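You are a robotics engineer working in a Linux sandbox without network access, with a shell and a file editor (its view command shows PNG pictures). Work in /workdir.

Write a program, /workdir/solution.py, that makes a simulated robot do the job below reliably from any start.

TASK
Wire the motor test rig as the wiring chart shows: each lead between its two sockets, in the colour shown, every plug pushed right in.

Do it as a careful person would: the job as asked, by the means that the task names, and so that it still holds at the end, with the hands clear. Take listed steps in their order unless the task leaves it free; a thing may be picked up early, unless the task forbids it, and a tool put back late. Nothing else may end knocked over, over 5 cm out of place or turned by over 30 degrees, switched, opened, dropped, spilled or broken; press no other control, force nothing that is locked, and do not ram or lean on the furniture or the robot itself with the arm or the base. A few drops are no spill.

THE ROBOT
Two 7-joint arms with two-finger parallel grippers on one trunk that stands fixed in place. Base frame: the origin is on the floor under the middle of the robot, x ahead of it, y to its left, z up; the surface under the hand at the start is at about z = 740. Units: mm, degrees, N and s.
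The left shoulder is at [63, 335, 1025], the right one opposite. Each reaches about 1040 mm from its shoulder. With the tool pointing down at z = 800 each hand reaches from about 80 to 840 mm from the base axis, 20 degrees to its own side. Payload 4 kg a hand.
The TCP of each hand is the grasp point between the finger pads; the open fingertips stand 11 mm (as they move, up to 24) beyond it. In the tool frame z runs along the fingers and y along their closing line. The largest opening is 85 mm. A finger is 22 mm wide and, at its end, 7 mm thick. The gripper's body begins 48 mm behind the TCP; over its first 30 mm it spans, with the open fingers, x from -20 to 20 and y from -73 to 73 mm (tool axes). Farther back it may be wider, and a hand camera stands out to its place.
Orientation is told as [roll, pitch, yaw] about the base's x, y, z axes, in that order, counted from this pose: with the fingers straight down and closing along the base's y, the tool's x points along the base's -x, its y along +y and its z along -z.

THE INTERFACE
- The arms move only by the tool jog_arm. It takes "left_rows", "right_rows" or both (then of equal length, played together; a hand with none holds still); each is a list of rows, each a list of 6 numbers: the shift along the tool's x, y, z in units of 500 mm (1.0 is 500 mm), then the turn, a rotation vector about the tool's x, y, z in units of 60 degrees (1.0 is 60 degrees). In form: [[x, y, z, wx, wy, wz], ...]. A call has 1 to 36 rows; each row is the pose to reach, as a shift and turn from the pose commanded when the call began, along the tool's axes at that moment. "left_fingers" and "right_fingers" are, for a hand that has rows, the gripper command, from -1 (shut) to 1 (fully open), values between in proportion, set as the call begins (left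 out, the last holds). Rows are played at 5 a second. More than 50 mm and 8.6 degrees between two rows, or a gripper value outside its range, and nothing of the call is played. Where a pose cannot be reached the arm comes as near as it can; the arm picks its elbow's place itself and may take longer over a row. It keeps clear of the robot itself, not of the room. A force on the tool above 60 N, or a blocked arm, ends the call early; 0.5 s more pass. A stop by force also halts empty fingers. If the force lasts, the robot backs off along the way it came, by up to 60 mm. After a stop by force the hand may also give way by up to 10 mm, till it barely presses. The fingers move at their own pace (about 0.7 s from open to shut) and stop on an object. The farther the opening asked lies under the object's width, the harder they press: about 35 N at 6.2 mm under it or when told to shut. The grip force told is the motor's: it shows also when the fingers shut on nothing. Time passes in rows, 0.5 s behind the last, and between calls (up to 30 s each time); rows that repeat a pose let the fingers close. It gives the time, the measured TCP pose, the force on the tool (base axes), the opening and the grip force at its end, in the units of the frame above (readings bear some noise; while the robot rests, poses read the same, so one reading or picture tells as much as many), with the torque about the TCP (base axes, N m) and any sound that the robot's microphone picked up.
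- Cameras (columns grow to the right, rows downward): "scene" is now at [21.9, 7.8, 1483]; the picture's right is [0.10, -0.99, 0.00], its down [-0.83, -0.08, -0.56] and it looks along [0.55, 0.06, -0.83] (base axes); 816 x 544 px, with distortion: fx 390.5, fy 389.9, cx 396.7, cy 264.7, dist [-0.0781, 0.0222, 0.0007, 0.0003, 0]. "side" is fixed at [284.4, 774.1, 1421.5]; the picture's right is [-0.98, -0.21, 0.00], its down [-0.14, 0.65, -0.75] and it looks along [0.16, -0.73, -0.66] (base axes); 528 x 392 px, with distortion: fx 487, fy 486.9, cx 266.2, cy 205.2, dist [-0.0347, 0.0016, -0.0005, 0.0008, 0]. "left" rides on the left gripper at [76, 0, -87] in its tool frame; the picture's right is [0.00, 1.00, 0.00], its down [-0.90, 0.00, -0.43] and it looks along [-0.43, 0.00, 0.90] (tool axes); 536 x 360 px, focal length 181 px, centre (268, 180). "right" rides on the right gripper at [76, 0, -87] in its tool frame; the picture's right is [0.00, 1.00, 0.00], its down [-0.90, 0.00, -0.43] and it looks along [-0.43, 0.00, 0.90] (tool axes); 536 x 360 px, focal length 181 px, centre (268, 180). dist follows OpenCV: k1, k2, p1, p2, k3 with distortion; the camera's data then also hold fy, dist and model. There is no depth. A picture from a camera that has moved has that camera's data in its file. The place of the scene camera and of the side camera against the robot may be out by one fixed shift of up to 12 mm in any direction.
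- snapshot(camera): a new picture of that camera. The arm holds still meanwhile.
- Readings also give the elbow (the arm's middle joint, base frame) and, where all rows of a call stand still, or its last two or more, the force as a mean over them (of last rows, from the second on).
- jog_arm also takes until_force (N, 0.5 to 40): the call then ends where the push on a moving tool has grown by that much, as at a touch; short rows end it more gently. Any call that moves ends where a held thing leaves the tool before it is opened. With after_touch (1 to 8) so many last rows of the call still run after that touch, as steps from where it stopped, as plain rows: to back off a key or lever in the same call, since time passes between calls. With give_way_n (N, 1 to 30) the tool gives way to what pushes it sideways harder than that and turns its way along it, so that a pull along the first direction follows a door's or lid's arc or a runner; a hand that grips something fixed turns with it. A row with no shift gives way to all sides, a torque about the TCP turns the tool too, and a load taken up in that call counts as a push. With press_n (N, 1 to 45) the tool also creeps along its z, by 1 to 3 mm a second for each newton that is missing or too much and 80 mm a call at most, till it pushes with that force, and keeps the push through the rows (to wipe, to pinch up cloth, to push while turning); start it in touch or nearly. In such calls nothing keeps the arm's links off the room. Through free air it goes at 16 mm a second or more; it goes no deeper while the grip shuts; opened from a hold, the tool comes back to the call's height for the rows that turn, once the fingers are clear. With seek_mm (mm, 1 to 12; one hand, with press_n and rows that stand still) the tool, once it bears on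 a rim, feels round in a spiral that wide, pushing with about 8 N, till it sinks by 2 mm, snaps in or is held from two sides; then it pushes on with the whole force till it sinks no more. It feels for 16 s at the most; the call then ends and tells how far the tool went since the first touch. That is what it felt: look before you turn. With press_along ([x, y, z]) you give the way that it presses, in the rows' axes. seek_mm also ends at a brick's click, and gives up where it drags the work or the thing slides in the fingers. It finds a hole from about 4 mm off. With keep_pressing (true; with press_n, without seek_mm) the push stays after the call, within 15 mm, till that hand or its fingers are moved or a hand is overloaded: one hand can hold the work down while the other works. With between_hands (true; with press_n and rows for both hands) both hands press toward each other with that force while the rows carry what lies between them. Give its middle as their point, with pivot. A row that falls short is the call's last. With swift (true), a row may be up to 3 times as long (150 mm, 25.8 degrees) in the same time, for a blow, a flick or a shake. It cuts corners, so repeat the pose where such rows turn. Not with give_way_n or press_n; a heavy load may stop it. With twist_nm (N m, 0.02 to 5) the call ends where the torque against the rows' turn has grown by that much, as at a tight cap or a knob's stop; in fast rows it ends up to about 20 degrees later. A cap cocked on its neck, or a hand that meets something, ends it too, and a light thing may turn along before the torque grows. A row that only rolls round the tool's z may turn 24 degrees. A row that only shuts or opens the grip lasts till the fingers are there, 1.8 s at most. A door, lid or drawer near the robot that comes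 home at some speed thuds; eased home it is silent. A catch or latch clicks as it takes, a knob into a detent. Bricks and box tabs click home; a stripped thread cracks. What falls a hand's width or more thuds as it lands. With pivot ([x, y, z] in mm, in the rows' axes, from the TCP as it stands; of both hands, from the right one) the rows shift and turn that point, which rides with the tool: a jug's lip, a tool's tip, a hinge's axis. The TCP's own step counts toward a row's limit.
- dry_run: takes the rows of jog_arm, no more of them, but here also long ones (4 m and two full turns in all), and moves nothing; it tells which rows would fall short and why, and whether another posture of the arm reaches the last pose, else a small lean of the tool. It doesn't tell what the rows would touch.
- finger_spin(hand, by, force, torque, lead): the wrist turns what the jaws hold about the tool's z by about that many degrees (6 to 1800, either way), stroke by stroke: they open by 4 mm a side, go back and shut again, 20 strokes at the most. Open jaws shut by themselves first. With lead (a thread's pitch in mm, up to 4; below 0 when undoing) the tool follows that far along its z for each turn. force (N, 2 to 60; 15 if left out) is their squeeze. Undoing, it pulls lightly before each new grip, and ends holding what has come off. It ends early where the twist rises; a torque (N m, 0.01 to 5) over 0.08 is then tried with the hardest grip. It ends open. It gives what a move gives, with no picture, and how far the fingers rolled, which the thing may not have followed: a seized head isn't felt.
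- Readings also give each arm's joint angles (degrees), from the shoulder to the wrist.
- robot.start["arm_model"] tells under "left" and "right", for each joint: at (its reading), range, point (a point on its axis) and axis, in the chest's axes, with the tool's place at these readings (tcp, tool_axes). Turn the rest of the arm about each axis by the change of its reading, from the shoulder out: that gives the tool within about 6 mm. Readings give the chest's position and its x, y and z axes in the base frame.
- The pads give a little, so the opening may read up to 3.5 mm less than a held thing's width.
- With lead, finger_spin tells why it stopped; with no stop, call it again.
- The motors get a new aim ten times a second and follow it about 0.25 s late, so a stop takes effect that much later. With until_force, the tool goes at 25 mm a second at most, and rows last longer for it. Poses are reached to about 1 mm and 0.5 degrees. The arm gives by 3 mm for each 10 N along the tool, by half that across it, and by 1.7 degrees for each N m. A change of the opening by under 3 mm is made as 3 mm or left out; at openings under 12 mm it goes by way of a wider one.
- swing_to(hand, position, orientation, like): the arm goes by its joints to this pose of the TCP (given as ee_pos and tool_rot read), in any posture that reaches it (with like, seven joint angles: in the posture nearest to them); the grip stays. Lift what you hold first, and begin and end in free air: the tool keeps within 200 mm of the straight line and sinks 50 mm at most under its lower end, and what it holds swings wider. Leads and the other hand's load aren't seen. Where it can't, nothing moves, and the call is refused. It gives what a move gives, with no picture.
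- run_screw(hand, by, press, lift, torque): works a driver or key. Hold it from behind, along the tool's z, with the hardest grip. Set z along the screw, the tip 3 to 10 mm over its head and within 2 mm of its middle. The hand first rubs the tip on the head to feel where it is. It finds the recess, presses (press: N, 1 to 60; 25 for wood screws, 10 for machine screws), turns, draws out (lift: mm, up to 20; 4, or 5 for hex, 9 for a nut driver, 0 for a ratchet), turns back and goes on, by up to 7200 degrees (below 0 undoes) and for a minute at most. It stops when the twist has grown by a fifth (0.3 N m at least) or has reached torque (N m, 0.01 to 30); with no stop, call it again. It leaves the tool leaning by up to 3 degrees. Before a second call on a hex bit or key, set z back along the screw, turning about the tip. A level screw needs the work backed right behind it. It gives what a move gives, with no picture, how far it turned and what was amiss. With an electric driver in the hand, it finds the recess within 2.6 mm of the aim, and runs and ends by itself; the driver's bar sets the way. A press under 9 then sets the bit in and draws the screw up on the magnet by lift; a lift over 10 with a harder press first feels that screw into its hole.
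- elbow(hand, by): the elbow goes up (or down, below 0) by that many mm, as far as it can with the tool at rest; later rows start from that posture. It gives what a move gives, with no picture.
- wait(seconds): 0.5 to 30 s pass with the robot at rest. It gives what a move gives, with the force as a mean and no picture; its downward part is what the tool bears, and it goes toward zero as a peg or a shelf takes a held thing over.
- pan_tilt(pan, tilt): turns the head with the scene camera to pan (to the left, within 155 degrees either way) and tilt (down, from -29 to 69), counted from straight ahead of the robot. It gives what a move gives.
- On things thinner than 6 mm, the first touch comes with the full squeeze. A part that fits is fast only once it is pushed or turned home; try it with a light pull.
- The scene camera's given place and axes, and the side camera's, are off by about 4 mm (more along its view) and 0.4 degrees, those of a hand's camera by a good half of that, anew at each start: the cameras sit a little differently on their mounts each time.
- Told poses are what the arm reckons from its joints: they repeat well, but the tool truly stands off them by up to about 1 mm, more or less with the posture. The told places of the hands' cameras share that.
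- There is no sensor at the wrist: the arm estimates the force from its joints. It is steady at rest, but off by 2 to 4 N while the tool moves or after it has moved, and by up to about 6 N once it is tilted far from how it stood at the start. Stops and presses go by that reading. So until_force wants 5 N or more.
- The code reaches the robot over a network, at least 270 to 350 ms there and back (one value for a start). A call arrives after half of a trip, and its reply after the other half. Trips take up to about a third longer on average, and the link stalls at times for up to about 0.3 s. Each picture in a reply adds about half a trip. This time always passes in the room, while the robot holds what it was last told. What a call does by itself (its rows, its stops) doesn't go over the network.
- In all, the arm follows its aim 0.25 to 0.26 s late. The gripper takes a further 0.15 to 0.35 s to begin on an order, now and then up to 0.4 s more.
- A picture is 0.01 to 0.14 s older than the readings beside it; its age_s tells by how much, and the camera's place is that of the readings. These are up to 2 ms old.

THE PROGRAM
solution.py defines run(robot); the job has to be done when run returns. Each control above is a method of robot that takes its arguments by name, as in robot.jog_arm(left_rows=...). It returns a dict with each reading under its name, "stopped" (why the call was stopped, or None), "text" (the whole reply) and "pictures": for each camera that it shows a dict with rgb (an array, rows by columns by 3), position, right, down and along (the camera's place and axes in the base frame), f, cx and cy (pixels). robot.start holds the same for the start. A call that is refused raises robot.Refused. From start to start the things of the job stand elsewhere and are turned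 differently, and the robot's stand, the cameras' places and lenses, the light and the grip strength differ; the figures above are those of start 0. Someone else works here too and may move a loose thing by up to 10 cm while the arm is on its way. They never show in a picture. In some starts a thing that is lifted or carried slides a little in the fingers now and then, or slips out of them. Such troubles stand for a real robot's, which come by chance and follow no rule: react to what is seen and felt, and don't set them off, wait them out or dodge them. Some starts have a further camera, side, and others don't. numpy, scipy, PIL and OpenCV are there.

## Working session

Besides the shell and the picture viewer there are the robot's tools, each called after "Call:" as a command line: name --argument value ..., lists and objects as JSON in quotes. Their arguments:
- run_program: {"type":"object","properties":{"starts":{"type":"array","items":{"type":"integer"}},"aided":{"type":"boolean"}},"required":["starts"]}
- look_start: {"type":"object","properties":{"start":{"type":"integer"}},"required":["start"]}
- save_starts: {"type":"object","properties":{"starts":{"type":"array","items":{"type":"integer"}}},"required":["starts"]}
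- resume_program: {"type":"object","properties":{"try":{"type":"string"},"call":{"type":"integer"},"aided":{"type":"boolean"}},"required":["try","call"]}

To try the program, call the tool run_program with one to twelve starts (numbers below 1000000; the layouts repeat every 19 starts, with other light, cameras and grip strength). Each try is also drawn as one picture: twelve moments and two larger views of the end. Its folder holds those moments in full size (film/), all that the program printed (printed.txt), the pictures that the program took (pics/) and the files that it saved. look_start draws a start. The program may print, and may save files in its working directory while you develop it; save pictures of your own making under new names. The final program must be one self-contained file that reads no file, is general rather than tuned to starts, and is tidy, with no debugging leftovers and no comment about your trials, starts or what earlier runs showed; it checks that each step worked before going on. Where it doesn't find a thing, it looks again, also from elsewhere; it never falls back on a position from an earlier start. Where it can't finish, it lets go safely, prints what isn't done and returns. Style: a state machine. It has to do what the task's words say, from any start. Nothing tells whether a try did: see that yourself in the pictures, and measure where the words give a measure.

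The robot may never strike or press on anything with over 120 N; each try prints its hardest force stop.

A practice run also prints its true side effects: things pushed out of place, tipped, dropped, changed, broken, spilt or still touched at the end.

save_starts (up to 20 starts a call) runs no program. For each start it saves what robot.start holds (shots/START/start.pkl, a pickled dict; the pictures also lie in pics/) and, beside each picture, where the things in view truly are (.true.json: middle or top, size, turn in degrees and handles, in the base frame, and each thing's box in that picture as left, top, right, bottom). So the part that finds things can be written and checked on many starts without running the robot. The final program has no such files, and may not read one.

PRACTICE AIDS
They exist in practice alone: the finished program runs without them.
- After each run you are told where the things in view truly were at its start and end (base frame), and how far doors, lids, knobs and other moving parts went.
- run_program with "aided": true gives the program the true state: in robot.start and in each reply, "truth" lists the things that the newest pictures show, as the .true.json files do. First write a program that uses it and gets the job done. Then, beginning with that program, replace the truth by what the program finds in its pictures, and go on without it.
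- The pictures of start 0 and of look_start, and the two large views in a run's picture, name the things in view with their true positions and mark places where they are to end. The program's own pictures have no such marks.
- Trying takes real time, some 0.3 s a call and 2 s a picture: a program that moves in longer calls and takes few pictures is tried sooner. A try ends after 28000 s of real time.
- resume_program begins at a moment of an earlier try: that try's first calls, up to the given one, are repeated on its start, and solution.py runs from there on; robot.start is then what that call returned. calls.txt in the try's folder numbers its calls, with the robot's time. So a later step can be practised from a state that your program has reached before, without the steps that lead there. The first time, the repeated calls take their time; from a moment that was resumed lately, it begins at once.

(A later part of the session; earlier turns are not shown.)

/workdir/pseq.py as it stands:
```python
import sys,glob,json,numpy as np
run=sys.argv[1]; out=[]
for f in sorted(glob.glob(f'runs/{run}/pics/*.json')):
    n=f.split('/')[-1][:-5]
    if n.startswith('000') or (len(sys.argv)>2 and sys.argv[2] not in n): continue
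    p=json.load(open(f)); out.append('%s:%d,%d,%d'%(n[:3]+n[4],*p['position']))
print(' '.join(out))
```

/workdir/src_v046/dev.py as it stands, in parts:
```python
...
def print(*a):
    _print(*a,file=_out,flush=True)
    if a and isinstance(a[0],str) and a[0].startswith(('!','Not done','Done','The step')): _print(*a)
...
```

```bash
cd /workdir && cat pv.py | head -20; python pv.py 046_start514 4 356 358 372 379 381 383 385 402 404 419 426 428; python pseq.py 046_start533 right | tr ' ' '\n' | tail -28 | tr '\n' ' '; echo; python pseq.py 046_start552 right| tr ' ' '\n' | tail -22 | tr '\n' ' '; echo; python pseq.py 046_start547 left; python pseq.py 046_start566 left; sed -n 372,392p runs/046_start514/calls.txt
```

```text
import sys,glob,cv2,numpy as np
from common import sheet
ims=[]
for a in sys.argv[3:]:
    f=glob.glob(f'runs/{sys.argv[1]}/pics/{int(a):03d}_*.png')[0]; im=cv2.imread(f)[20:290,88:448,::-1]
    im=np.clip(im*min(1.8,235/np.percentile(im,99)),0,255).astype(np.uint8); im=cv2.resize(im,None,fx=5/6,fy=5/6,interpolation=cv2.INTER_AREA); cv2.putText(im,a,(4,16),0,.55,(0,255,255),2); ims.append(im)
sheet(ims,int(sys.argv[2]))
291r:657,-217,926 297r:646,-128,956 299r:645,-128,922 307r:696,-217,925 313r:718,-117,956 315r:716,-118,922 323r:650,-430,929 325r:704,-384,929 327r:744,-428,930 329r:566,-356,929 331r:676,-356,930 334r:758,-351,930 336r:635,-350,930 338r:690,-305,930 340r:735,-351,930 342r:756,-367,930 353r:729,-315,938 360r:718,-268,930 362r:716,-226,920 367r:645,-78,951 370r:645,-78,916 378r:741,-224,907 383r:640,-96,936 385r:640,-99,904 394r:578,-138,929 396r:658,-138,930 398r:737,-138,930 400r:728,-77,930 
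287r:655,-216,927 293r:646,-125,956 295r:644,-127,923 304r:695,-216,926 309r:692,-125,957 311r:691,-124,922 320r:684,-368,931 322r:738,-323,931 324r:755,-364,931 326r:755,-366,932 337r:728,-311,939 344r:715,-268,932 346r:718,-220,921 352r:705,-68,952 354r:704,-69,919 362r:740,-221,908 368r:639,-97,939 370r:639,-97,906 378r:577,-134,931 380r:657,-135,931 382r:735,-136,932 384r:727,-76,931 
010l:496,23,992 012l:499,-60,972 015l:548,-99,938 017l:539,37,992 018l:539,37,992 021l:566,-2,930 023l:657,-3,931 026l:465,104,930 028l:574,104,932 031l:684,105,930 033l:609,101,931 036l:664,56,931 038l:709,101,931 041l:664,228,931 043l:673,75,926 063l:666,64,924 072l:394,77,927 079l:435,-30,956 081l:436,-29,923 091l:435,76,927 097l:484,-26,956 099l:484,-25,923 108l:473,77,925 115l:428,-68,956 117l:432,-70,922 126l:514,77,927 132l:482,-69,957 135l:482,-69,923 144l:553,76,926 150l:530,-69,956 152l:531,-70,922 161l:594,75,926 167l:573,-22,957 169l:575,-24,923 178l:651,231,931 180l:706,185,931 182l:750,231,931 184l:663,229,931 195l:626,181,934 206l:613,129,930 208l:633,75,926 213l:574,-68,955 216l:574,-69,923 230l:673,77,926 236l:613,-129,957 238l:612,-129,923 251l:459,-14,931 253l:538,-14,931 255l:619,-14,931 257l:610,-73,930
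010l:491,17,991 012l:504,-55,974 015l:551,-93,939 017l:544,42,994 018l:544,42,994 021l:569,1,930 023l:659,1,932 026l:467,107,930 028l:578,109,931 031l:686,108,931 033l:612,105,931 036l:667,59,931 038l:712,105,932 041l:666,233,932 043l:676,79,926 063l:669,67,925 072l:397,79,927 081l:377,134,931 083l:395,81,927 090l:437,-25,957 092l:439,-25,924 101l:437,80,928 108l:485,-22,957 110l:485,-21,923 119l:476,80,927 125l:432,-65,957 128l:434,-66,923 137l:515,80,927 143l:486,-66,956 145l:485,-66,923 154l:556,80,927 160l:532,-65,957 162l:533,-64,924 171l:596,81,926 177l:576,-22,956 179l:576,-21,922 188l:649,239,933 190l:705,193,931 192l:748,239,931 194l:667,233,932 205l:630,184,934 215l:615,131,931 218l:634,80,927 223l:576,-65,956 225l:576,-66,923 241l:675,80,927 247l:607,-124,957 249l:608,-125,925 259l:463,-12,932 261l:541,-10,932 263l:622,-10,931 265l:612,-70,932
372 810.0 s jog_arm
373 811.6 s jog_arm
374 813.5 s jog_arm
375 816.1 s jog_arm
376 820.0 s jog_arm
377 820.3 s snapshot
378 823.8 s jog_arm
379 824.2 s snapshot
380 825.8 s jog_arm
381 827.7 s jog_arm
382 829.3 s jog_arm
383 839.4 s jog_arm
384 839.8 s snapshot
385 842.7 s jog_arm
386 843.0 s snapshot
387 844.7 s jog_arm
388 847.4 s jog_arm
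389 849.0 s jog_arm
390 851.5 s jog_arm
391 853.3 s jog_arm
392 855.0 s jog_arm
```

View /workdir/v/a.png

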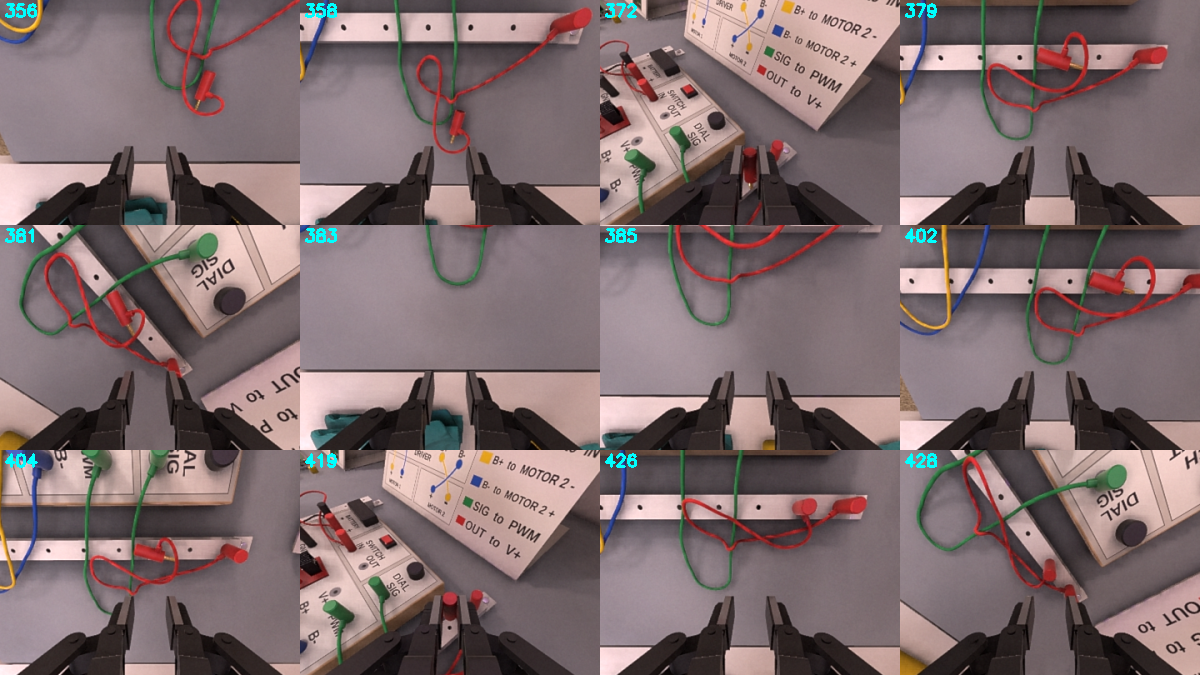

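```bash
cd /workdir && python - <<'EOF'
import glob
for run in ('046_start566','046_start514'):
    L=open(f'runs/{run}/calls.txt').read().splitlines()
    snaps=[i for i,l in enumerate(L) if 'snapshot' in l]
    pics=sorted(f for f in glob.glob(f'runs/{run}/pics/*.png') if not f.split('/')[-1].startswith('000'))
    m={int(p.split('/')[-1][:3]):i for p,i in zip(pics,snaps)}
    for a,b in ((72,81),) if '566' in run else ((339,352),(362,372),(372,379)):
        print(run,a,b,[l.split(' s ')[0] for l in L[m[a]:m[b]+1]])
EOF
python pv.py 046_start566 4 63 72 81 83; sed -n '/def stand(self)/,$p' solution.py
```

```text
046_start566 72 81 ['54 128.9', '55 132.0', '56 133.8', '57 135.5', '58 137.3', '59 138.8', '60 142.8', '61 143.2']
046_start514 339 352 ['294 648.0', '295 650.9', '296 654.5', '297 657.2', '298 659.2', '299 660.6', '300 663.0', '301 664.6', '302 666.3', '303 668.3', '304 680.3', '305 683.0', '306 683.4']
046_start514 362 372 ['316 697.5', '317 700.4', '318 704.0', '319 706.7', '320 708.1', '321 710.4', '322 713.6', '323 715.8', '324 720.6', '325 721.0']
046_start514 372 379 ['325 721.0', '326 723.2', '327 725.3', '328 727.7', '329 729.3', '330 731.0', '331 735.2', '332 735.5']
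    def stand(self):
        """Stand the held plug in a free slot of the rack, from where it can be gripped afresh."""
        hand, end, options = self.hand, self.end, []
        taken = [foot for _, foot in self.upright_plugs()]
        liked = hand.side * 130 if self.hold.slanted else self.rack_yaw
        for slot, self.yaw in product(self.racks[hand], liked + hand.side * np.arange(-60, 6, 5)):
            if all(np.linalg.norm(slot - foot) > 15 for foot in taken):
                pose = self.over(slot, -PIN_LENGTH)
                cost = self.strain(*pose, self.yaw) + self.crowding(*pose, GRIP_OPENING) + end.distrust(slot)
                cost += 0.1 * np.linalg.norm(slot - end.slot) + 0.3 * abs(self.yaw - liked)
                options.append((cost, self.yaw, slot))
        _, self.yaw, slot = min(options, key=lambda option: option[0])
        arrived = hand.travel(*self.over(slot, 27), self.board.origin[2] + 95, step=25)
        for _ in range(3 if arrived else 0):
            if not hand.holding:
                return self.lost
            view = hand.look()
            hold = measure_hold(view, end.colour, hand.pose, self.hold)
            self.target = find_slot(view, slot)
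            self.hold = hold or self.hold
            if self.hold.lean < -SLANT - 19:
                break
            if self.feel_for_hole(3) and self.sunk() > 10.5 and np.linalg.norm(self.miss()) < 5:
                hand.grip(GRIP_OPENING)
                back = hand.position - 30 * hand.axes[:, 2]
                hand.move(back, back + 50 * UP, step=15)
                end.slot, end.standing = self.target, True
                return self.choose
            hand.move(hand.position + 25 * UP, self.over(slot, 27))
        end.note_failure(slot)
        return self.lay_down

    # ---- states: the end

    def inspect(self):
        """See that one hand's plugs are in their sockets. Push on those that don't show, or that were shaken."""
        hands = [end.hand for end in self.unseen]
        hand = self.take_turn(self.hand if self.hand in hands else hands[0])
        views = [self.look_down(self.on_own_side(spot)) for spot in INSPECTION_SPOTS]
        self.track_board(views[1], search=bool(self.shaken))
        for end in self.ends:
            if end.hand is hand and end in self.unseen:
                if end in self.shaken or not self.stands_in_socket(end, views):
                    end.done = self.press_top(end)
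                self.unseen.discard(end)
                self.shaken.discard(end)
        return self.choose

    def let_go(self):
        """After a step that broke off: set down what is held, rise, and go on unless it happens too often."""
        hand = self.hand
        if hand is not None:
            if hand.holding:
                hand.move(np.r_[hand.position[:2], self.board.table], step=6, until_force=6)
                hand.grip(max(GRIP_OPENING, hand.opening + 14))
            hand.rise(80)
            hand.park()
        if self.mishaps >= MAX_MISHAPS:
            return self.finish
        return self.study_chart if hand is None else self.choose

    def finish(self):
        if self.hand is not None:
            self.hand.park()


def run(robot):
    Wiring(robot).run()
```

View /workdir/v/a.png

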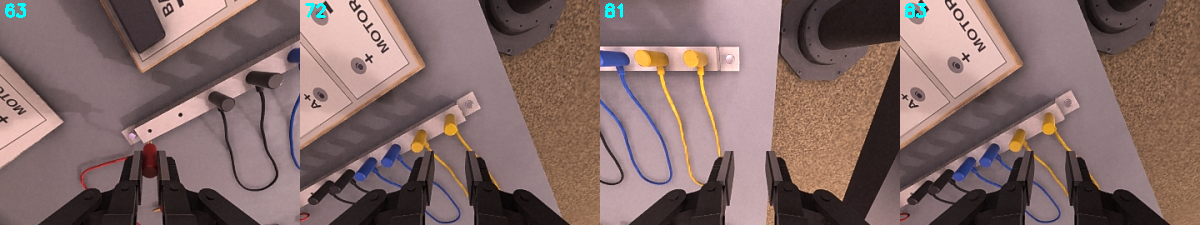

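```bash
cd /workdir && cmp solution.py solution_v046.py && cat > solution.py <<'EOF'
def run(robot):
    s = robot.start
    print({k: s[k] for k in s if k.endswith(("opening", "ee_pos", "wrist_force")) or k == "stopped"})
    print([line for line in s["text"].splitlines() if line.startswith("heard")])
EOF
```

```text
(no output)
```

Call:
resume_program --try "046_start566" --call 57

```text
start 566: the program ran to its end; ended at 136 s after 0 calls; force stops 0; side effects: wr yellow0 a is still touched; picture: runs/047_start566/film.png
truly, at the start (base frame, mm): yellow lead middle [446.0, 233.0, 748.0]; yellow plug middle [426.0, 130.0, 766.0], turned 90.0 degrees; yellow plug middle [466.0, 130.0, 766.0], turned 90.0 degrees; blue lead middle [526.0, 233.0, 748.0]; blue plug middle [506.0, 130.0, 766.0], turned 90.0 degrees; blue plug middle [546.0, 130.0, 766.0], turned 90.0 degrees; black lead middle [606.0, 233.0, 748.0]; black plug middle [586.0, 130.0, 766.0], turned 90.0 degrees; black plug middle [626.0, 130.0, 766.0], turned 90.0 degrees; red lead middle [642.0, 193.0, 755.0]; red plug middle [660.0, 106.0, 746.0], turned -120.0 degrees; red plug middle [706.0, 130.0, 766.0], turned 90.0 degrees; yellow lead middle [446.0, -322.0, 748.0]; yellow plug middle [426.0, -220.0, 766.0], turned -90.0 degrees; yellow plug middle [466.0, -220.0, 766.0], turned -90.0 degrees; blue lead middle [526.0, -323.0, 748.0]
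truly, at the end (base frame, mm): yellow lead middle [446.0, 233.0, 748.0]; yellow plug middle [426.0, 131.0, 767.0], turned 90.0 degrees; yellow plug middle [466.0, 130.0, 766.0], turned 90.0 degrees; blue lead middle [526.0, 233.0, 748.0]; blue plug middle [506.0, 130.0, 766.0], turned 90.0 degrees; blue plug middle [546.0, 130.0, 766.0], turned 90.0 degrees; black lead middle [606.0, 233.0, 748.0]; black plug middle [586.0, 130.0, 766.0], turned 90.0 degrees; black plug middle [626.0, 130.0, 766.0], turned 88.0 degrees; red lead middle [797.0, 192.0, 754.0]; red plug middle [755.0, 268.0, 747.0], turned 83.0 degrees; red plug middle [704.0, 129.0, 767.0], turned 75.0 degrees; yellow lead middle [446.0, -322.0, 748.0]; yellow plug middle [426.0, -220.0, 766.0], turned -90.0 degrees; yellow plug middle [466.0, -220.0, 766.0], turned -90.0 degrees; blue lead middle [526.0, -323.0, 748.0]
{'stopped': None, 'left_ee_pos': [426.5, 131.6, 796.1], 'left_wrist_force': [0.6, -3.1, 0.4], 'left_opening': 12.8, 'right_ee_pos': [349.8, -480.1, 1029.9], 'right_wrist_force': [-0.4, 0.1, -0.2], 'right_opening': 85.2}
[]
```

Call:
resume_program --try "046_start514" --call 301

```text
start 514: the program ran to its end; ended at 665 s after 0 calls; force stops 0; side effects: wr red7 a is still touched; wr red7 lead is still touched; picture: runs/048_start514/film.png
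truly, at the start (base frame, mm): yellow lead middle [546.0, 183.0, 748.0]; yellow plug middle [526.0, 80.0, 766.0], turned 90.0 degrees; yellow plug middle [566.0, 80.0, 766.0], turned 90.0 degrees; blue lead middle [626.0, 183.0, 748.0]; blue plug middle [606.0, 80.0, 766.0], turned 90.0 degrees; blue plug middle [646.0, 80.0, 766.0], turned 90.0 degrees; black lead middle [706.0, 183.0, 748.0]; black plug middle [686.0, 80.0, 766.0], turned 90.0 degrees; black plug middle [726.0, 80.0, 766.0], turned 90.0 degrees; red lead middle [786.0, 183.0, 748.0]; red plug middle [766.0, 80.0, 766.0], turned 90.0 degrees; red plug middle [806.0, 80.0, 766.0], turned 90.0 degrees; yellow lead middle [546.0, -372.0, 748.0]; yellow plug middle [526.0, -270.0, 766.0], turned -90.0 degrees; yellow plug middle [566.0, -270.0, 766.0], turned -90.0 degrees; blue lead middle [626.0, -373.0, 748.0]
truly, at the end (base frame, mm): yellow lead middle [531.0, 66.0, 762.0]; yellow plug middle [584.0, 7.0, 783.0], turned 158.0 degrees; yellow plug middle [636.0, 7.0, 782.0], turned 161.0 degrees; blue lead middle [569.0, 60.0, 781.0]; blue plug middle [584.0, -37.0, 783.0], turned 117.0 degrees; blue plug middle [636.0, -37.0, 783.0], turned 114.0 degrees; black lead middle [639.0, 65.0, 769.0]; black plug middle [684.0, -37.0, 783.0], turned 120.0 degrees; black plug middle [728.0, 7.0, 783.0], turned 126.0 degrees; red lead middle [711.0, 34.0, 783.0]; red plug middle [728.0, -37.0, 783.0], turned 115.0 degrees; red plug middle [728.0, -87.0, 783.0], turned 123.0 degrees; yellow lead middle [551.0, -246.0, 768.0]; yellow plug middle [584.0, -193.0, 783.0], turned -157.0 degrees; yellow plug middle [636.0, -149.0, 783.0], turned -132.0 degrees; blue lead middle [552.0, -256.0, 768.0]
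{'stopped': "stopped in row 4 (right hand): the force on the tool changed by as much as was asked; the commanded pose now lies on the row's line, as far along as the tool got", 'left_ee_pos': [349.9, 480.0, 1029.9], 'left_wrist_force': [0.0, -0.4, -0.4], 'left_opening': 26.8, 'right_ee_pos': [713.0, -327.7, 770.4], 'right_wrist_force': [0.4, -0.3, 2.9], 'right_opening': 1.6}
[]
```

Call:
resume_program --try "046_start514" --call 328

```text
start 514: the program ran to its end; ended at 728 s after 0 calls; force stops 0; side effects: wr red7 lead is still touched; picture: runs/049_start514/film.png
truly, at the start (base frame, mm): yellow lead middle [546.0, 183.0, 748.0]; yellow plug middle [526.0, 80.0, 766.0], turned 90.0 degrees; yellow plug middle [566.0, 80.0, 766.0], turned 90.0 degrees; blue lead middle [626.0, 183.0, 748.0]; blue plug middle [606.0, 80.0, 766.0], turned 90.0 degrees; blue plug middle [646.0, 80.0, 766.0], turned 90.0 degrees; black lead middle [706.0, 183.0, 748.0]; black plug middle [686.0, 80.0, 766.0], turned 90.0 degrees; black plug middle [726.0, 80.0, 766.0], turned 90.0 degrees; red lead middle [786.0, 183.0, 748.0]; red plug middle [766.0, 80.0, 766.0], turned 90.0 degrees; red plug middle [806.0, 80.0, 766.0], turned 90.0 degrees; yellow lead middle [546.0, -372.0, 748.0]; yellow plug middle [526.0, -270.0, 766.0], turned -90.0 degrees; yellow plug middle [566.0, -270.0, 766.0], turned -90.0 degrees; blue lead middle [626.0, -373.0, 748.0]
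truly, at the end (base frame, mm): yellow lead middle [531.0, 66.0, 762.0]; yellow plug middle [584.0, 7.0, 783.0], turned 158.0 degrees; yellow plug middle [636.0, 7.0, 782.0], turned 161.0 degrees; blue lead middle [569.0, 60.0, 781.0]; blue plug middle [584.0, -37.0, 783.0], turned 117.0 degrees; blue plug middle [636.0, -37.0, 783.0], turned 114.0 degrees; black lead middle [639.0, 65.0, 769.0]; black plug middle [684.0, -37.0, 783.0], turned 120.0 degrees; black plug middle [728.0, 7.0, 782.0], turned 126.0 degrees; red lead middle [711.0, 34.0, 783.0]; red plug middle [728.0, -37.0, 783.0], turned 115.0 degrees; red plug middle [728.0, -87.0, 783.0], turned 123.0 degrees; yellow lead middle [551.0, -246.0, 768.0]; yellow plug middle [584.0, -193.0, 783.0], turned -157.0 degrees; yellow plug middle [636.0, -149.0, 783.0], turned -132.0 degrees; blue lead middle [552.0, -256.0, 768.0]
{'stopped': 'stopped in row 2 (right hand): the held thing left the tool; the commanded pose is now the measured one', 'left_ee_pos': [349.9, 480.0, 1030.0], 'left_wrist_force': [0.4, 0.0, -0.3], 'left_opening': 26.8, 'right_ee_pos': [751.3, -284.3, 799.8], 'right_wrist_force': [-1.4, -1.7, 3.4], 'right_opening': 0.0}
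[]
```

```bash
cd /workdir && cp solution_v046.py solution.py && cmp solution.py solution_v046.py && echo restored
```

```text
restored
```

```bash
cd /workdir && cat > solution.py <<'EOF'
def run(robot):
    s = robot.start
    print({k: s[k] for k in s if k.endswith(("opening", "ee_pos", "wrist_force")) or k == "stopped"})
EOF
```

```text
(no output)
```

Call:
resume_program --try "046_start566" --call 58

```text
start 566: the program ran to its end; ended at 144 s after 0 calls; force stops 0; side effects: wr yellow0 a is still touched; picture: runs/050_start566/film.png
truly, at the start (base frame, mm): yellow lead middle [446.0, 233.0, 748.0]; yellow plug middle [426.0, 130.0, 766.0], turned 90.0 degrees; yellow plug middle [466.0, 130.0, 766.0], turned 90.0 degrees; blue lead middle [526.0, 233.0, 748.0]; blue plug middle [506.0, 130.0, 766.0], turned 90.0 degrees; blue plug middle [546.0, 130.0, 766.0], turned 90.0 degrees; black lead middle [606.0, 233.0, 748.0]; black plug middle [586.0, 130.0, 766.0], turned 90.0 degrees; black plug middle [626.0, 130.0, 766.0], turned 90.0 degrees; red lead middle [642.0, 193.0, 755.0]; red plug middle [660.0, 106.0, 746.0], turned -120.0 degrees; red plug middle [706.0, 130.0, 766.0], turned 90.0 degrees; yellow lead middle [446.0, -322.0, 748.0]; yellow plug middle [426.0, -220.0, 766.0], turned -90.0 degrees; yellow plug middle [466.0, -220.0, 766.0], turned -90.0 degrees; blue lead middle [526.0, -323.0, 748.0]
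truly, at the end (base frame, mm): yellow lead middle [381.0, 114.0, 771.0]; yellow plug middle [469.0, 42.0, 841.0], turned 145.0 degrees; yellow plug middle [467.0, 130.0, 766.0], turned 140.0 degrees; blue lead middle [526.0, 233.0, 748.0]; blue plug middle [506.0, 130.0, 766.0], turned 90.0 degrees; blue plug middle [546.0, 130.0, 766.0], turned 90.0 degrees; black lead middle [606.0, 233.0, 748.0]; black plug middle [586.0, 130.0, 766.0], turned 90.0 degrees; black plug middle [626.0, 130.0, 766.0], turned 88.0 degrees; red lead middle [797.0, 192.0, 754.0]; red plug middle [755.0, 268.0, 747.0], turned 83.0 degrees; red plug middle [704.0, 129.0, 767.0], turned 75.0 degrees; yellow lead middle [446.0, -322.0, 748.0]; yellow plug middle [426.0, -220.0, 766.0], turned -90.0 degrees; yellow plug middle [466.0, -220.0, 766.0], turned -90.0 degrees; blue lead middle [526.0, -323.0, 748.0]
{'stopped': None, 'left_ee_pos': [469.7, 42.9, 870.0], 'left_wrist_force': [0.7, -0.3, -0.1], 'left_opening': 12.8, 'right_ee_pos': [349.8, -480.1, 1029.9], 'right_wrist_force': [-0.5, 0.2, -0.2], 'right_opening': 85.2}
```

```bash
cd /workdir && cp solution_v046.py solution.py && cmp solution.py solution_v046.py && echo restored && python -c "print([(s,s%19) for s in (608,610,618,619,620,621,622,624,625,626,609,623)])"
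```

```text
restored
[(608, 0), (610, 2), (618, 10), (619, 11), (620, 12), (621, 13), (622, 14), (624, 16), (625, 17), (626, 18), (609, 1), (623, 15)]
```

Call:
run_program --starts '[608,610,618,619,620,621,622,624,625,626,609,623]' --aided false

```text
start 608: the program ran to its end; ended at 612 s after 284 calls; force stops 0; side effects: none; picture: runs/051_start608/film.png
truly, at the start (base frame, mm): yellow lead middle [396.0, 383.0, 748.0]; yellow plug middle [376.0, 280.0, 766.0], turned 90.0 degrees; yellow plug middle [416.0, 280.0, 766.0], turned 90.0 degrees; blue lead middle [476.0, 383.0, 748.0]; blue plug middle [456.0, 280.0, 766.0], turned 90.0 degrees; blue plug middle [496.0, 280.0, 766.0], turned 90.0 degrees; black lead middle [556.0, 383.0, 748.0]; black plug middle [536.0, 280.0, 766.0], turned 90.0 degrees; black plug middle [576.0, 280.0, 766.0], turned 90.0 degrees; red lead middle [636.0, 383.0, 748.0]; red plug middle [616.0, 280.0, 766.0], turned 90.0 degrees; red plug middle [656.0, 280.0, 766.0], turned 90.0 degrees; yellow lead middle [396.0, -172.0, 748.0]; yellow plug middle [376.0, -70.0, 766.0], turned -90.0 degrees; yellow plug middle [416.0, -70.0, 766.0], turned -90.0 degrees; blue lead middle [476.0, -173.0, 748.0]
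truly, at the end (base frame, mm): yellow lead middle [424.0, 276.0, 770.0]; yellow plug middle [476.0, 216.0, 783.0], turned 164.0 degrees; yellow plug middle [527.0, 213.0, 783.0], turned 164.0 degrees; blue lead middle [437.0, 254.0, 772.0]; blue plug middle [473.0, 173.0, 783.0], turned 130.0 degrees; blue plug middle [525.0, 169.0, 783.0], turned 128.0 degrees; black lead middle [525.0, 263.0, 770.0]; black plug middle [573.0, 166.0, 783.0], turned 130.0 degrees; black plug middle [619.0, 207.0, 783.0], turned 153.0 degrees; red lead middle [588.0, 234.0, 784.0]; red plug middle [617.0, 164.0, 783.0], turned 120.0 degrees; red plug middle [613.0, 114.0, 783.0], turned 112.0 degrees; yellow lead middle [419.0, -29.0, 768.0]; yellow plug middle [463.0, 17.0, 783.0], turned -164.0 degrees; yellow plug middle [518.0, 58.0, 783.0], turned -134.0 degrees; blue lead middle [417.0, -37.0, 768.0]
Done: every lead is wired.

start 610: the program ran to its end; ended at 620 s after 284 calls; force stops 0; side effects: none; picture: runs/051_start610/film.png
truly, at the start (base frame, mm): yellow lead middle [496.0, 183.0, 748.0]; yellow plug middle [476.0, 80.0, 766.0], turned 90.0 degrees; yellow plug middle [516.0, 80.0, 766.0], turned 90.0 degrees; blue lead middle [576.0, 183.0, 748.0]; blue plug middle [556.0, 80.0, 766.0], turned 90.0 degrees; blue plug middle [596.0, 80.0, 766.0], turned 90.0 degrees; black lead middle [656.0, 183.0, 748.0]; black plug middle [636.0, 80.0, 766.0], turned 90.0 degrees; black plug middle [676.0, 80.0, 766.0], turned 90.0 degrees; red lead middle [736.0, 183.0, 748.0]; red plug middle [716.0, 80.0, 766.0], turned 90.0 degrees; red plug middle [756.0, 80.0, 766.0], turned 90.0 degrees; yellow lead middle [496.0, -372.0, 748.0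]; yellow plug middle [476.0, -270.0, 766.0], turned -90.0 degrees; yellow plug middle [516.0, -270.0, 766.0], turned -90.0 degrees; blue lead middle [576.0, -373.0, 748.0]
truly, at the end (base frame, mm): yellow lead middle [474.0, 66.0, 762.0]; yellow plug middle [520.0, -2.0, 783.0], turned 148.0 degrees; yellow plug middle [572.0, -3.0, 783.0], turned 153.0 degrees; blue lead middle [509.0, 52.0, 783.0]; blue plug middle [519.0, -46.0, 783.0], turned 114.0 degrees; blue plug middle [571.0, -47.0, 783.0], turned 112.0 degrees; black lead middle [583.0, 58.0, 769.0]; black plug middle [619.0, -48.0, 783.0], turned 113.0 degrees; black plug middle [664.0, -6.0, 783.0], turned 115.0 degrees; red lead middle [649.0, 22.0, 783.0]; red plug middle [663.0, -50.0, 783.0], turned 113.0 degrees; red plug middle [662.0, -100.0, 783.0], turned 123.0 degrees; yellow lead middle [489.0, -261.0, 768.0]; yellow plug middle [515.0, -202.0, 783.0], turned -149.0 degrees; yellow plug middle [569.0, -159.0, 783.0], turned -132.0 degrees; blue lead middle [482.0, -265.0, 768.0]
Done: every lead is wired.

start 618: the program ran to its end; ended at 645 s after 291 calls; force stops 0; side effects: none; picture: runs/051_start618/film.png
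truly, at the start (base frame, mm): yellow lead middle [496.0, 283.0, 748.0]; yellow plug middle [476.0, 180.0, 766.0], turned 90.0 degrees; yellow plug middle [516.0, 180.0, 766.0], turned 90.0 degrees; blue lead middle [576.0, 282.0, 748.0]; blue plug middle [556.0, 180.0, 766.0], turned 90.0 degrees; blue plug middle [596.0, 180.0, 766.0], turned 90.0 degrees; black lead middle [656.0, 283.0, 748.0]; black plug middle [636.0, 180.0, 766.0], turned 90.0 degrees; black plug middle [676.0, 180.0, 766.0], turned 90.0 degrees; red lead middle [736.0, 283.0, 748.0]; red plug middle [716.0, 180.0, 766.0], turned 90.0 degrees; red plug middle [756.0, 180.0, 766.0], turned 90.0 degrees; yellow lead middle [496.0, -273.0, 748.0]; yellow plug middle [476.0, -170.0, 766.0], turned -90.0 degrees; yellow plug middle [516.0, -170.0, 766.0], turned -90.0 degrees; blue lead middle [576.0, -273.0, 748.0]
truly, at the end (base frame, mm): yellow lead middle [519.0, 151.0, 764.0]; yellow plug middle [578.0, 103.0, 783.0], turned 167.0 degrees; yellow plug middle [630.0, 100.0, 783.0], turned 163.0 degrees; blue lead middle [540.0, 140.0, 777.0]; blue plug middle [575.0, 59.0, 783.0], turned 130.0 degrees; blue plug middle [627.0, 56.0, 783.0], turned 129.0 degrees; black lead middle [626.0, 147.0, 772.0]; black plug middle [675.0, 53.0, 783.0], turned 129.0 degrees; black plug middle [722.0, 94.0, 783.0], turned 161.0 degrees; red lead middle [691.0, 121.0, 784.0]; red plug middle [719.0, 50.0, 783.0], turned 122.0 degrees; red plug middle [716.0, 0.0, 783.0], turned 112.0 degrees; yellow lead middle [519.0, -138.0, 767.0]; yellow plug middle [566.0, -97.0, 783.0], turned -171.0 degrees; yellow plug middle [621.0, -56.0, 783.0], turned -139.0 degrees; blue lead middle [516.0, -146.0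, 767.0]
Done: every lead is wired.

start 619: the program ran to its end; ended at 618 s after 285 calls; force stops 0; side effects: none; picture: runs/051_start619/film.png
truly, at the start (base frame, mm): yellow lead middle [496.0, 283.0, 748.0]; yellow plug middle [476.0, 180.0, 766.0], turned 90.0 degrees; yellow plug middle [516.0, 180.0, 766.0], turned 90.0 degrees; blue lead middle [576.0, 283.0, 748.0]; blue plug middle [556.0, 180.0, 766.0], turned 90.0 degrees; blue plug middle [596.0, 180.0, 766.0], turned 90.0 degrees; black lead middle [656.0, 283.0, 748.0]; black plug middle [636.0, 180.0, 766.0], turned 90.0 degrees; black plug middle [676.0, 180.0, 766.0], turned 90.0 degrees; red lead middle [736.0, 283.0, 748.0]; red plug middle [716.0, 180.0, 766.0], turned 90.0 degrees; red plug middle [756.0, 180.0, 766.0], turned 90.0 degrees; yellow lead middle [496.0, -272.0, 748.0]; yellow plug middle [476.0, -170.0, 766.0], turned -90.0 degrees; yellow plug middle [516.0, -170.0, 766.0], turned -90.0 degrees; blue lead middle [576.0, -273.0, 748.0]
truly, at the end (base frame, mm): yellow lead middle [477.0, 170.0, 762.0]; yellow plug middle [527.0, 110.0, 783.0], turned 156.0 degrees; yellow plug middle [579.0, 104.0, 782.0], turned 157.0 degrees; blue lead middle [519.0, 164.0, 780.0]; blue plug middle [522.0, 66.0, 783.0], turned 111.0 degrees; blue plug middle [574.0, 61.0, 783.0], turned 108.0 degrees; black lead middle [588.0, 162.0, 769.0]; black plug middle [622.0, 56.0, 783.0], turned 115.0 degrees; black plug middle [670.0, 95.0, 783.0], turned 116.0 degrees; red lead middle [656.0, 125.0, 782.0]; red plug middle [666.0, 52.0, 783.0], turned 111.0 degrees; red plug middle [661.0, 2.0, 783.0], turned 111.0 degrees; yellow lead middle [494.0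, -158.0, 767.0]; yellow plug middle [507.0, -89.0, 783.0], turned -141.0 degrees; yellow plug middle [563.0, -51.0, 783.0], turned -136.0 degrees; blue lead middle [479.0, -157.0, 765.0]
Done: every lead is wired.

start 620: the program ran to its end; ended at 618 s after 285 calls; force stops 0; side effects: none; picture: runs/051_start620/film.png
truly, at the start (base frame, mm): yellow lead middle [446.0, 283.0, 748.0]; yellow plug middle [426.0, 180.0, 766.0], turned 90.0 degrees; yellow plug middle [466.0, 180.0, 766.0], turned 90.0 degrees; blue lead middle [526.0, 282.0, 748.0]; blue plug middle [506.0, 180.0, 766.0], turned 90.0 degrees; blue plug middle [546.0, 180.0, 766.0], turned 90.0 degrees; black lead middle [606.0, 283.0, 748.0]; black plug middle [586.0, 180.0, 766.0], turned 90.0 degrees; black plug middle [626.0, 180.0, 766.0], turned 90.0 degrees; red lead middle [686.0, 283.0, 748.0]; red plug middle [666.0, 180.0, 766.0], turned 90.0 degrees; red plug middle [706.0, 180.0, 766.0], turned 90.0 degrees; yellow lead middle [446.0, -273.0, 748.0]; yellow plug middle [426.0, -170.0, 766.0], turned -90.0 degrees; yellow plug middle [466.0, -170.0, 766.0], turned -90.0 degrees; blue lead middle [526.0, -273.0, 748.0]
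truly, at the end (base frame, mm): yellow lead middle [430.0, 164.0, 762.0]; yellow plug middle [485.0, 107.0, 783.0], turned 159.0 degrees; yellow plug middle [537.0, 107.0, 783.0], turned 163.0 degrees; blue lead middle [473.0, 160.0, 781.0]; blue plug middle [485.0, 63.0, 783.0], turned 115.0 degrees; blue plug middle [537.0, 63.0, 783.0], turned 114.0 degrees; black lead middle [541.0, 165.0, 769.0]; black plug middle [585.0, 62.0, 783.0], turned 120.0 degrees; black plug middle [629.0, 106.0, 783.0], turned 123.0 degrees; red lead middle [614.0, 135.0, 782.0]; red plug middle [628.0, 62.0, 783.0], turned 115.0 degrees; red plug middle [628.0, 12.0, 783.0], turned 116.0 degrees; yellow lead middle [451.0, -146.0, 768.0]; yellow plug middle [484.0, -93.0, 783.0], turned -157.0 degrees; yellow plug middle [536.0, -49.0, 783.0], turned -136.0 degrees; blue lead middle [452.0, -157.0, 769.0]
Done: every lead is wired.

start 621: the program ran to its end; ended at 641 s after 284 calls; force stops 0; side effects: none; picture: runs/051_start621/film.png
truly, at the start (base frame, mm): yellow lead middle [446.0, 183.0, 748.0]; yellow plug middle [426.0, 80.0, 766.0], turned 90.0 degrees; yellow plug middle [466.0, 80.0, 766.0], turned 90.0 degrees; blue lead middle [526.0, 183.0, 748.0]; blue plug middle [506.0, 80.0, 766.0], turned 90.0 degrees; blue plug middle [546.0, 80.0, 766.0], turned 90.0 degrees; black lead middle [606.0, 183.0, 748.0]; black plug middle [586.0, 80.0, 766.0], turned 90.0 degrees; black plug middle [626.0, 80.0, 766.0], turned 90.0 degrees; red lead middle [686.0, 183.0, 748.0]; red plug middle [666.0, 80.0, 766.0], turned 90.0 degrees; red plug middle [706.0, 80.0, 766.0], turned 90.0 degrees; yellow lead middle [446.0, -372.0, 748.0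]; yellow plug middle [426.0, -270.0, 766.0], turned -90.0 degrees; yellow plug middle [466.0, -270.0, 766.0], turned -90.0 degrees; blue lead middle [526.0, -373.0, 748.0]
truly, at the end (base frame, mm): yellow lead middle [449.0, 62.0, 766.0]; yellow plug middle [496.0, -1.0, 783.0], turned 162.0 degrees; yellow plug middle [548.0, -2.0, 783.0], turned 166.0 degrees; blue lead middle [461.0, 38.0, 770.0]; blue plug middle [495.0, -45.0, 783.0], turned 115.0 degrees; blue plug middle [547.0, -46.0, 783.0], turned 120.0 degrees; black lead middle [550.0, 54.0, 770.0]; black plug middle [595.0, -46.0, 783.0], turned 124.0 degrees; black plug middle [640.0, -3.0, 783.0], turned 127.0 degrees; red lead middle [621.0, 25.0, 783.0]; red plug middle [639.0, -47.0, 783.0], turned 115.0 degrees; red plug middle [639.0, -97.0, 783.0], turned 116.0 degrees; yellow lead middle [456.0, -250.0, 766.0]; yellow plug middle [493.0, -201.0, 783.0], turned -162.0 degrees; yellow plug middle [546.0, -158.0, 783.0], turned -135.0 degrees; blue lead middle [458.0, -263.0, 767.0]
Done: every lead is wired.

start 622: the program ran to its end; ended at 622 s after 286 calls; force stops 0; side effects: none; picture: runs/051_start622/film.png
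truly, at the start (base frame, mm): yellow lead middle [446.0, 283.0, 748.0]; yellow plug middle [426.0, 180.0, 766.0], turned 90.0 degrees; yellow plug middle [466.0, 180.0, 766.0], turned 90.0 degrees; blue lead middle [526.0, 282.0, 748.0]; blue plug middle [506.0, 180.0, 766.0], turned 90.0 degrees; blue plug middle [546.0, 180.0, 766.0], turned 90.0 degrees; black lead middle [606.0, 283.0, 748.0]; black plug middle [586.0, 180.0, 766.0], turned 90.0 degrees; black plug middle [626.0, 180.0, 766.0], turned 90.0 degrees; red lead middle [686.0, 283.0, 748.0]; red plug middle [666.0, 180.0, 766.0], turned 90.0 degrees; red plug middle [706.0, 180.0, 766.0], turned 90.0 degrees; yellow lead middle [446.0, -273.0, 748.0]; yellow plug middle [426.0, -170.0, 766.0], turned -90.0 degrees; yellow plug middle [466.0, -170.0, 766.0], turned -90.0 degrees; blue lead middle [526.0, -273.0, 748.0]
truly, at the end (base frame, mm): yellow lead middle [427.0, 172.0, 761.0]; yellow plug middle [462.0, 95.0, 783.0], turned 144.0 degrees; yellow plug middle [514.0, 94.0, 783.0], turned 151.0 degrees; blue lead middle [447.0, 147.0, 779.0]; blue plug middle [461.0, 51.0, 783.0], turned 114.0 degrees; blue plug middle [513.0, 50.0, 783.0], turned 113.0 degrees; black lead middle [525.0, 155.0, 769.0]; black plug middle [561.0, 49.0, 783.0], turned 113.0 degrees; black plug middle [606.0, 91.0, 782.0], turned 117.0 degrees; red lead middle [599.0, 120.0, 782.0]; red plug middle [605.0, 47.0, 783.0], turned 114.0 degrees; red plug middle [604.0, -3.0, 783.0], turned 113.0 degrees; yellow lead middle [443.0, -170.0, 766.0]; yellow plug middle [457.0, -105.0, 783.0], turned -144.0 degrees; yellow plug middle [510.0, -62.0, 783.0], turned -133.0 degrees; blue lead middle [427.0, -170.0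, 765.0]
Done: every lead is wired.

start 624: the program ran to its end; ended at 620 s after 284 calls; force stops 0; side effects: none; picture: runs/051_start624/film.png
truly, at the start (base frame, mm): yellow lead middle [396.0, 333.0, 748.0]; yellow plug middle [376.0, 230.0, 766.0], turned 90.0 degrees; yellow plug middle [416.0, 230.0, 766.0], turned 90.0 degrees; blue lead middle [476.0, 332.0, 748.0]; blue plug middle [456.0, 230.0, 766.0], turned 90.0 degrees; blue plug middle [496.0, 230.0, 766.0], turned 90.0 degrees; black lead middle [556.0, 333.0, 748.0]; black plug middle [536.0, 230.0, 766.0], turned 90.0 degrees; black plug middle [576.0, 230.0, 766.0], turned 90.0 degrees; red lead middle [636.0, 333.0, 748.0]; red plug middle [616.0, 230.0, 766.0], turned 90.0 degrees; red plug middle [656.0, 230.0, 766.0], turned 90.0 degrees; yellow lead middle [396.0, -223.0, 748.0]; yellow plug middle [376.0, -120.0, 766.0], turned -90.0 degrees; yellow plug middle [416.0, -120.0, 766.0], turned -90.0 degrees; blue lead middle [476.0, -223.0, 748.0]
truly, at the end (base frame, mm): yellow lead middle [426.0, 224.0, 780.0]; yellow plug middle [467.0, 169.0, 783.0], turned 163.0 degrees; yellow plug middle [518.0, 163.0, 783.0], turned 159.0 degrees; blue lead middle [437.0, 212.0, 790.0]; blue plug middle [462.0, 125.0, 783.0], turned 123.0 degrees; blue plug middle [513.0, 119.0, 783.0], turned 122.0 degrees; black lead middle [520.0, 214.0, 768.0]; black plug middle [561.0, 114.0, 783.0], turned 126.0 degrees; black plug middle [610.0, 153.0, 783.0], turned 141.0 degrees; red lead middle [583.0, 182.0, 784.0]; red plug middle [605.0, 109.0, 783.0], turned 114.0 degrees; red plug middle [599.0, 60.0, 783.0], turned 110.0 degrees; yellow lead middle [407.0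, -82.0, 770.0]; yellow plug middle [445.0, -30.0, 783.0], turned -156.0 degrees; yellow plug middle [501.0, 8.0, 783.0], turned -138.0 degrees; blue lead middle [404.0, -89.0, 770.0]
Done: every lead is wired.

start 625: the program ran to its end; ended at 634 s after 284 calls; force stops 0; side effects: none; picture: runs/051_start625/film.png
truly, at the start (base frame, mm): yellow lead middle [446.0, 283.0, 748.0]; yellow plug middle [426.0, 180.0, 766.0], turned 90.0 degrees; yellow plug middle [466.0, 180.0, 766.0], turned 90.0 degrees; blue lead middle [526.0, 283.0, 748.0]; blue plug middle [506.0, 180.0, 766.0], turned 90.0 degrees; blue plug middle [546.0, 180.0, 766.0], turned 90.0 degrees; black lead middle [606.0, 283.0, 748.0]; black plug middle [586.0, 180.0, 766.0], turned 90.0 degrees; black plug middle [626.0, 180.0, 766.0], turned 90.0 degrees; red lead middle [686.0, 283.0, 748.0]; red plug middle [666.0, 180.0, 766.0], turned 90.0 degrees; red plug middle [706.0, 180.0, 766.0], turned 90.0 degrees; yellow lead middle [446.0, -272.0, 748.0]; yellow plug middle [426.0, -170.0, 766.0], turned -90.0 degrees; yellow plug middle [466.0, -170.0, 766.0], turned -90.0 degrees; blue lead middle [526.0, -273.0, 748.0]
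truly, at the end (base frame, mm): yellow lead middle [416.0, 182.0, 762.0]; yellow plug middle [464.0, 117.0, 783.0], turned 153.0 degrees; yellow plug middle [516.0, 116.0, 783.0], turned 157.0 degrees; blue lead middle [455.0, 172.0, 782.0]; blue plug middle [463.0, 73.0, 783.0], turned 113.0 degrees; blue plug middle [515.0, 72.0, 783.0], turned 115.0 degrees; black lead middle [531.0, 181.0, 766.0]; black plug middle [563.0, 72.0, 783.0], turned 114.0 degrees; black plug middle [608.0, 115.0, 783.0], turned 112.0 degrees; red lead middle [596.0, 143.0, 783.0]; red plug middle [607.0, 71.0, 783.0], turned 115.0 degrees; red plug middle [606.0, 21.0, 783.0], turned 116.0 degrees; yellow lead middle [447.0, -149.0, 769.0]; yellow plug middle [461.0, -83.0, 783.0], turned -141.0 degrees; yellow plug middle [513.0, -40.0, 783.0], turned -134.0 degrees; blue lead middle [433.0, -150.0, 767.0]
Done: every lead is wired.

start 626: the program ran to its end; ended at 612 s after 290 calls; force stops 0; side effects: none; picture: runs/051_start626/film.png
truly, at the start (base frame, mm): yellow lead middle [346.0, 183.0, 748.0]; yellow plug middle [326.0, 80.0, 766.0], turned 90.0 degrees; yellow plug middle [366.0, 80.0, 766.0], turned 90.0 degrees; blue lead middle [426.0, 183.0, 748.0]; blue plug middle [406.0, 80.0, 766.0], turned 90.0 degrees; blue plug middle [446.0, 80.0, 766.0], turned 90.0 degrees; black lead middle [506.0, 183.0, 748.0]; black plug middle [486.0, 80.0, 766.0], turned 90.0 degrees; black plug middle [526.0, 80.0, 766.0], turned 90.0 degrees; red lead middle [586.0, 183.0, 748.0]; red plug middle [566.0, 80.0, 766.0], turned 90.0 degrees; red plug middle [606.0, 80.0, 766.0], turned 90.0 degrees; yellow lead middle [346.0, -372.0, 748.0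]; yellow plug middle [326.0, -270.0, 766.0], turned -90.0 degrees; yellow plug middle [366.0, -270.0, 766.0], turned -90.0 degrees; blue lead middle [426.0, -373.0, 748.0]
truly, at the end (base frame, mm): yellow lead middle [332.0, 61.0, 763.0]; yellow plug middle [385.0, 3.0, 783.0], turned 158.0 degrees; yellow plug middle [437.0, 1.0, 783.0], turned 163.0 degrees; blue lead middle [372.0, 56.0, 781.0]; blue plug middle [383.0, -41.0, 783.0], turned 114.0 degrees; blue plug middle [435.0, -43.0, 783.0], turned 113.0 degrees; black lead middle [441.0, 58.0, 770.0]; black plug middle [483.0, -45.0, 783.0], turned 118.0 degrees; black plug middle [529.0, -2.0, 783.0], turned 123.0 degrees; red lead middle [512.0, 26.0, 782.0]; red plug middle [527.0, -46.0, 783.0], turned 113.0 degrees; red plug middle [525.0, -96.0, 783.0], turned 113.0 degrees; yellow lead middle [346.0, -252.0, 768.0]; yellow plug middle [377.0, -197.0, 783.0], turned -153.0 degrees; yellow plug middle [431.0, -155.0, 783.0], turned -135.0 degrees; blue lead middle [338.0, -255.0, 766.0]
Done: every lead is wired.

start 609: the program ran to its end; ended at 942 s after 386 calls; force stops 0; side effects: none; picture: runs/051_start609/film.png
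truly, at the start (base frame, mm): yellow lead middle [546.0, 183.0, 748.0]; yellow plug middle [526.0, 80.0, 766.0], turned 90.0 degrees; yellow plug middle [566.0, 80.0, 766.0], turned 90.0 degrees; blue lead middle [626.0, 183.0, 748.0]; blue plug middle [606.0, 80.0, 766.0], turned 90.0 degrees; blue plug middle [646.0, 80.0, 766.0], turned 90.0 degrees; black lead middle [706.0, 183.0, 748.0]; black plug middle [686.0, 80.0, 766.0], turned 90.0 degrees; black plug middle [726.0, 80.0, 766.0], turned 90.0 degrees; red lead middle [786.0, 183.0, 748.0]; red plug middle [766.0, 80.0, 766.0], turned 90.0 degrees; red plug middle [806.0, 80.0, 766.0], turned 90.0 degrees; yellow lead middle [546.0, -372.0, 748.0]; yellow plug middle [526.0, -270.0, 766.0], turned -90.0 degrees; yellow plug middle [566.0, -270.0, 766.0], turned -90.0 degrees; blue lead middle [626.0, -373.0, 748.0]
truly, at the end (base frame, mm): yellow lead middle [531.0, 67.0, 762.0]; yellow plug middle [584.0, 7.0, 783.0], turned 158.0 degrees; yellow plug middle [636.0, 7.0, 782.0], turned 162.0 degrees; blue lead middle [573.0, 61.0, 780.0]; blue plug middle [584.0, -37.0, 783.0], turned 115.0 degrees; blue plug middle [636.0, -37.0, 783.0], turned 115.0 degrees; black lead middle [642.0, 67.0, 769.0]; black plug middle [684.0, -37.0, 783.0], turned 118.0 degrees; black plug middle [728.0, 7.0, 783.0], turned 123.0 degrees; red lead middle [667.0, 14.0, 782.0]; red plug middle [728.0, -37.0, 783.0], turned 104.0 degrees; red plug middle [728.0, -87.0, 783.0], turned 131.0 degrees; yellow lead middle [551.0, -246.0, 768.0]; yellow plug middle [584.0, -193.0, 783.0], turned -156.0 degrees; yellow plug middle [636.0, -149.0, 783.0], turned -135.0 degrees; blue lead middle [552.0, -257.0, 769.0]
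Done: every lead is wired.

start 623: the program ran to its end; ended at 825 s after 355 calls; force stops 0; side effects: none; picture: runs/051_start623/film.png
truly, at the start (base frame, mm): yellow lead middle [446.0, 233.0, 748.0]; yellow plug middle [426.0, 130.0, 766.0], turned 90.0 degrees; yellow plug middle [466.0, 130.0, 766.0], turned 90.0 degrees; blue lead middle [526.0, 233.0, 748.0]; blue plug middle [506.0, 130.0, 766.0], turned 90.0 degrees; blue plug middle [546.0, 130.0, 766.0], turned 90.0 degrees; black lead middle [606.0, 233.0, 748.0]; black plug middle [586.0, 130.0, 766.0], turned 90.0 degrees; black plug middle [626.0, 130.0, 766.0], turned 90.0 degrees; red lead middle [642.0, 193.0, 755.0]; red plug middle [660.0, 106.0, 746.0], turned -120.0 degrees; red plug middle [706.0, 130.0, 766.0], turned 90.0 degrees; yellow lead middle [446.0, -322.0, 748.0]; yellow plug middle [426.0, -220.0, 766.0], turned -90.0 degrees; yellow plug middle [466.0, -220.0, 766.0], turned -90.0 degrees; blue lead middle [526.0, -323.0, 748.0]
truly, at the end (base frame, mm): yellow lead middle [440.0, 123.0, 762.0]; yellow plug middle [469.0, 41.0, 783.0], turned 144.0 degrees; yellow plug middle [521.0, 41.0, 783.0], turned 150.0 degrees; blue lead middle [450.0, 90.0, 768.0]; blue plug middle [469.0, -3.0, 783.0], turned 116.0 degrees; blue plug middle [521.0, -3.0, 783.0], turned 118.0 degrees; black lead middle [542.0, 111.0, 768.0]; black plug middle [569.0, -2.0, 783.0], turned 115.0 degrees; black plug middle [613.0, 42.0, 783.0], turned 115.0 degrees; red lead middle [656.0, 39.0, 782.0]; red plug middle [613.0, -2.0, 783.0], turned 118.0 degrees; red plug middle [614.0, -52.0, 783.0], turned 112.0 degrees; yellow lead middle [438.0, -212.0,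 767.0]; yellow plug middle [470.0, -159.0, 783.0], turned -157.0 degrees; yellow plug middle [522.0, -115.0, 783.0], turned -133.0 degrees; blue lead middle [439.0, -223.0, 765.0]
Done: every lead is wired.
```

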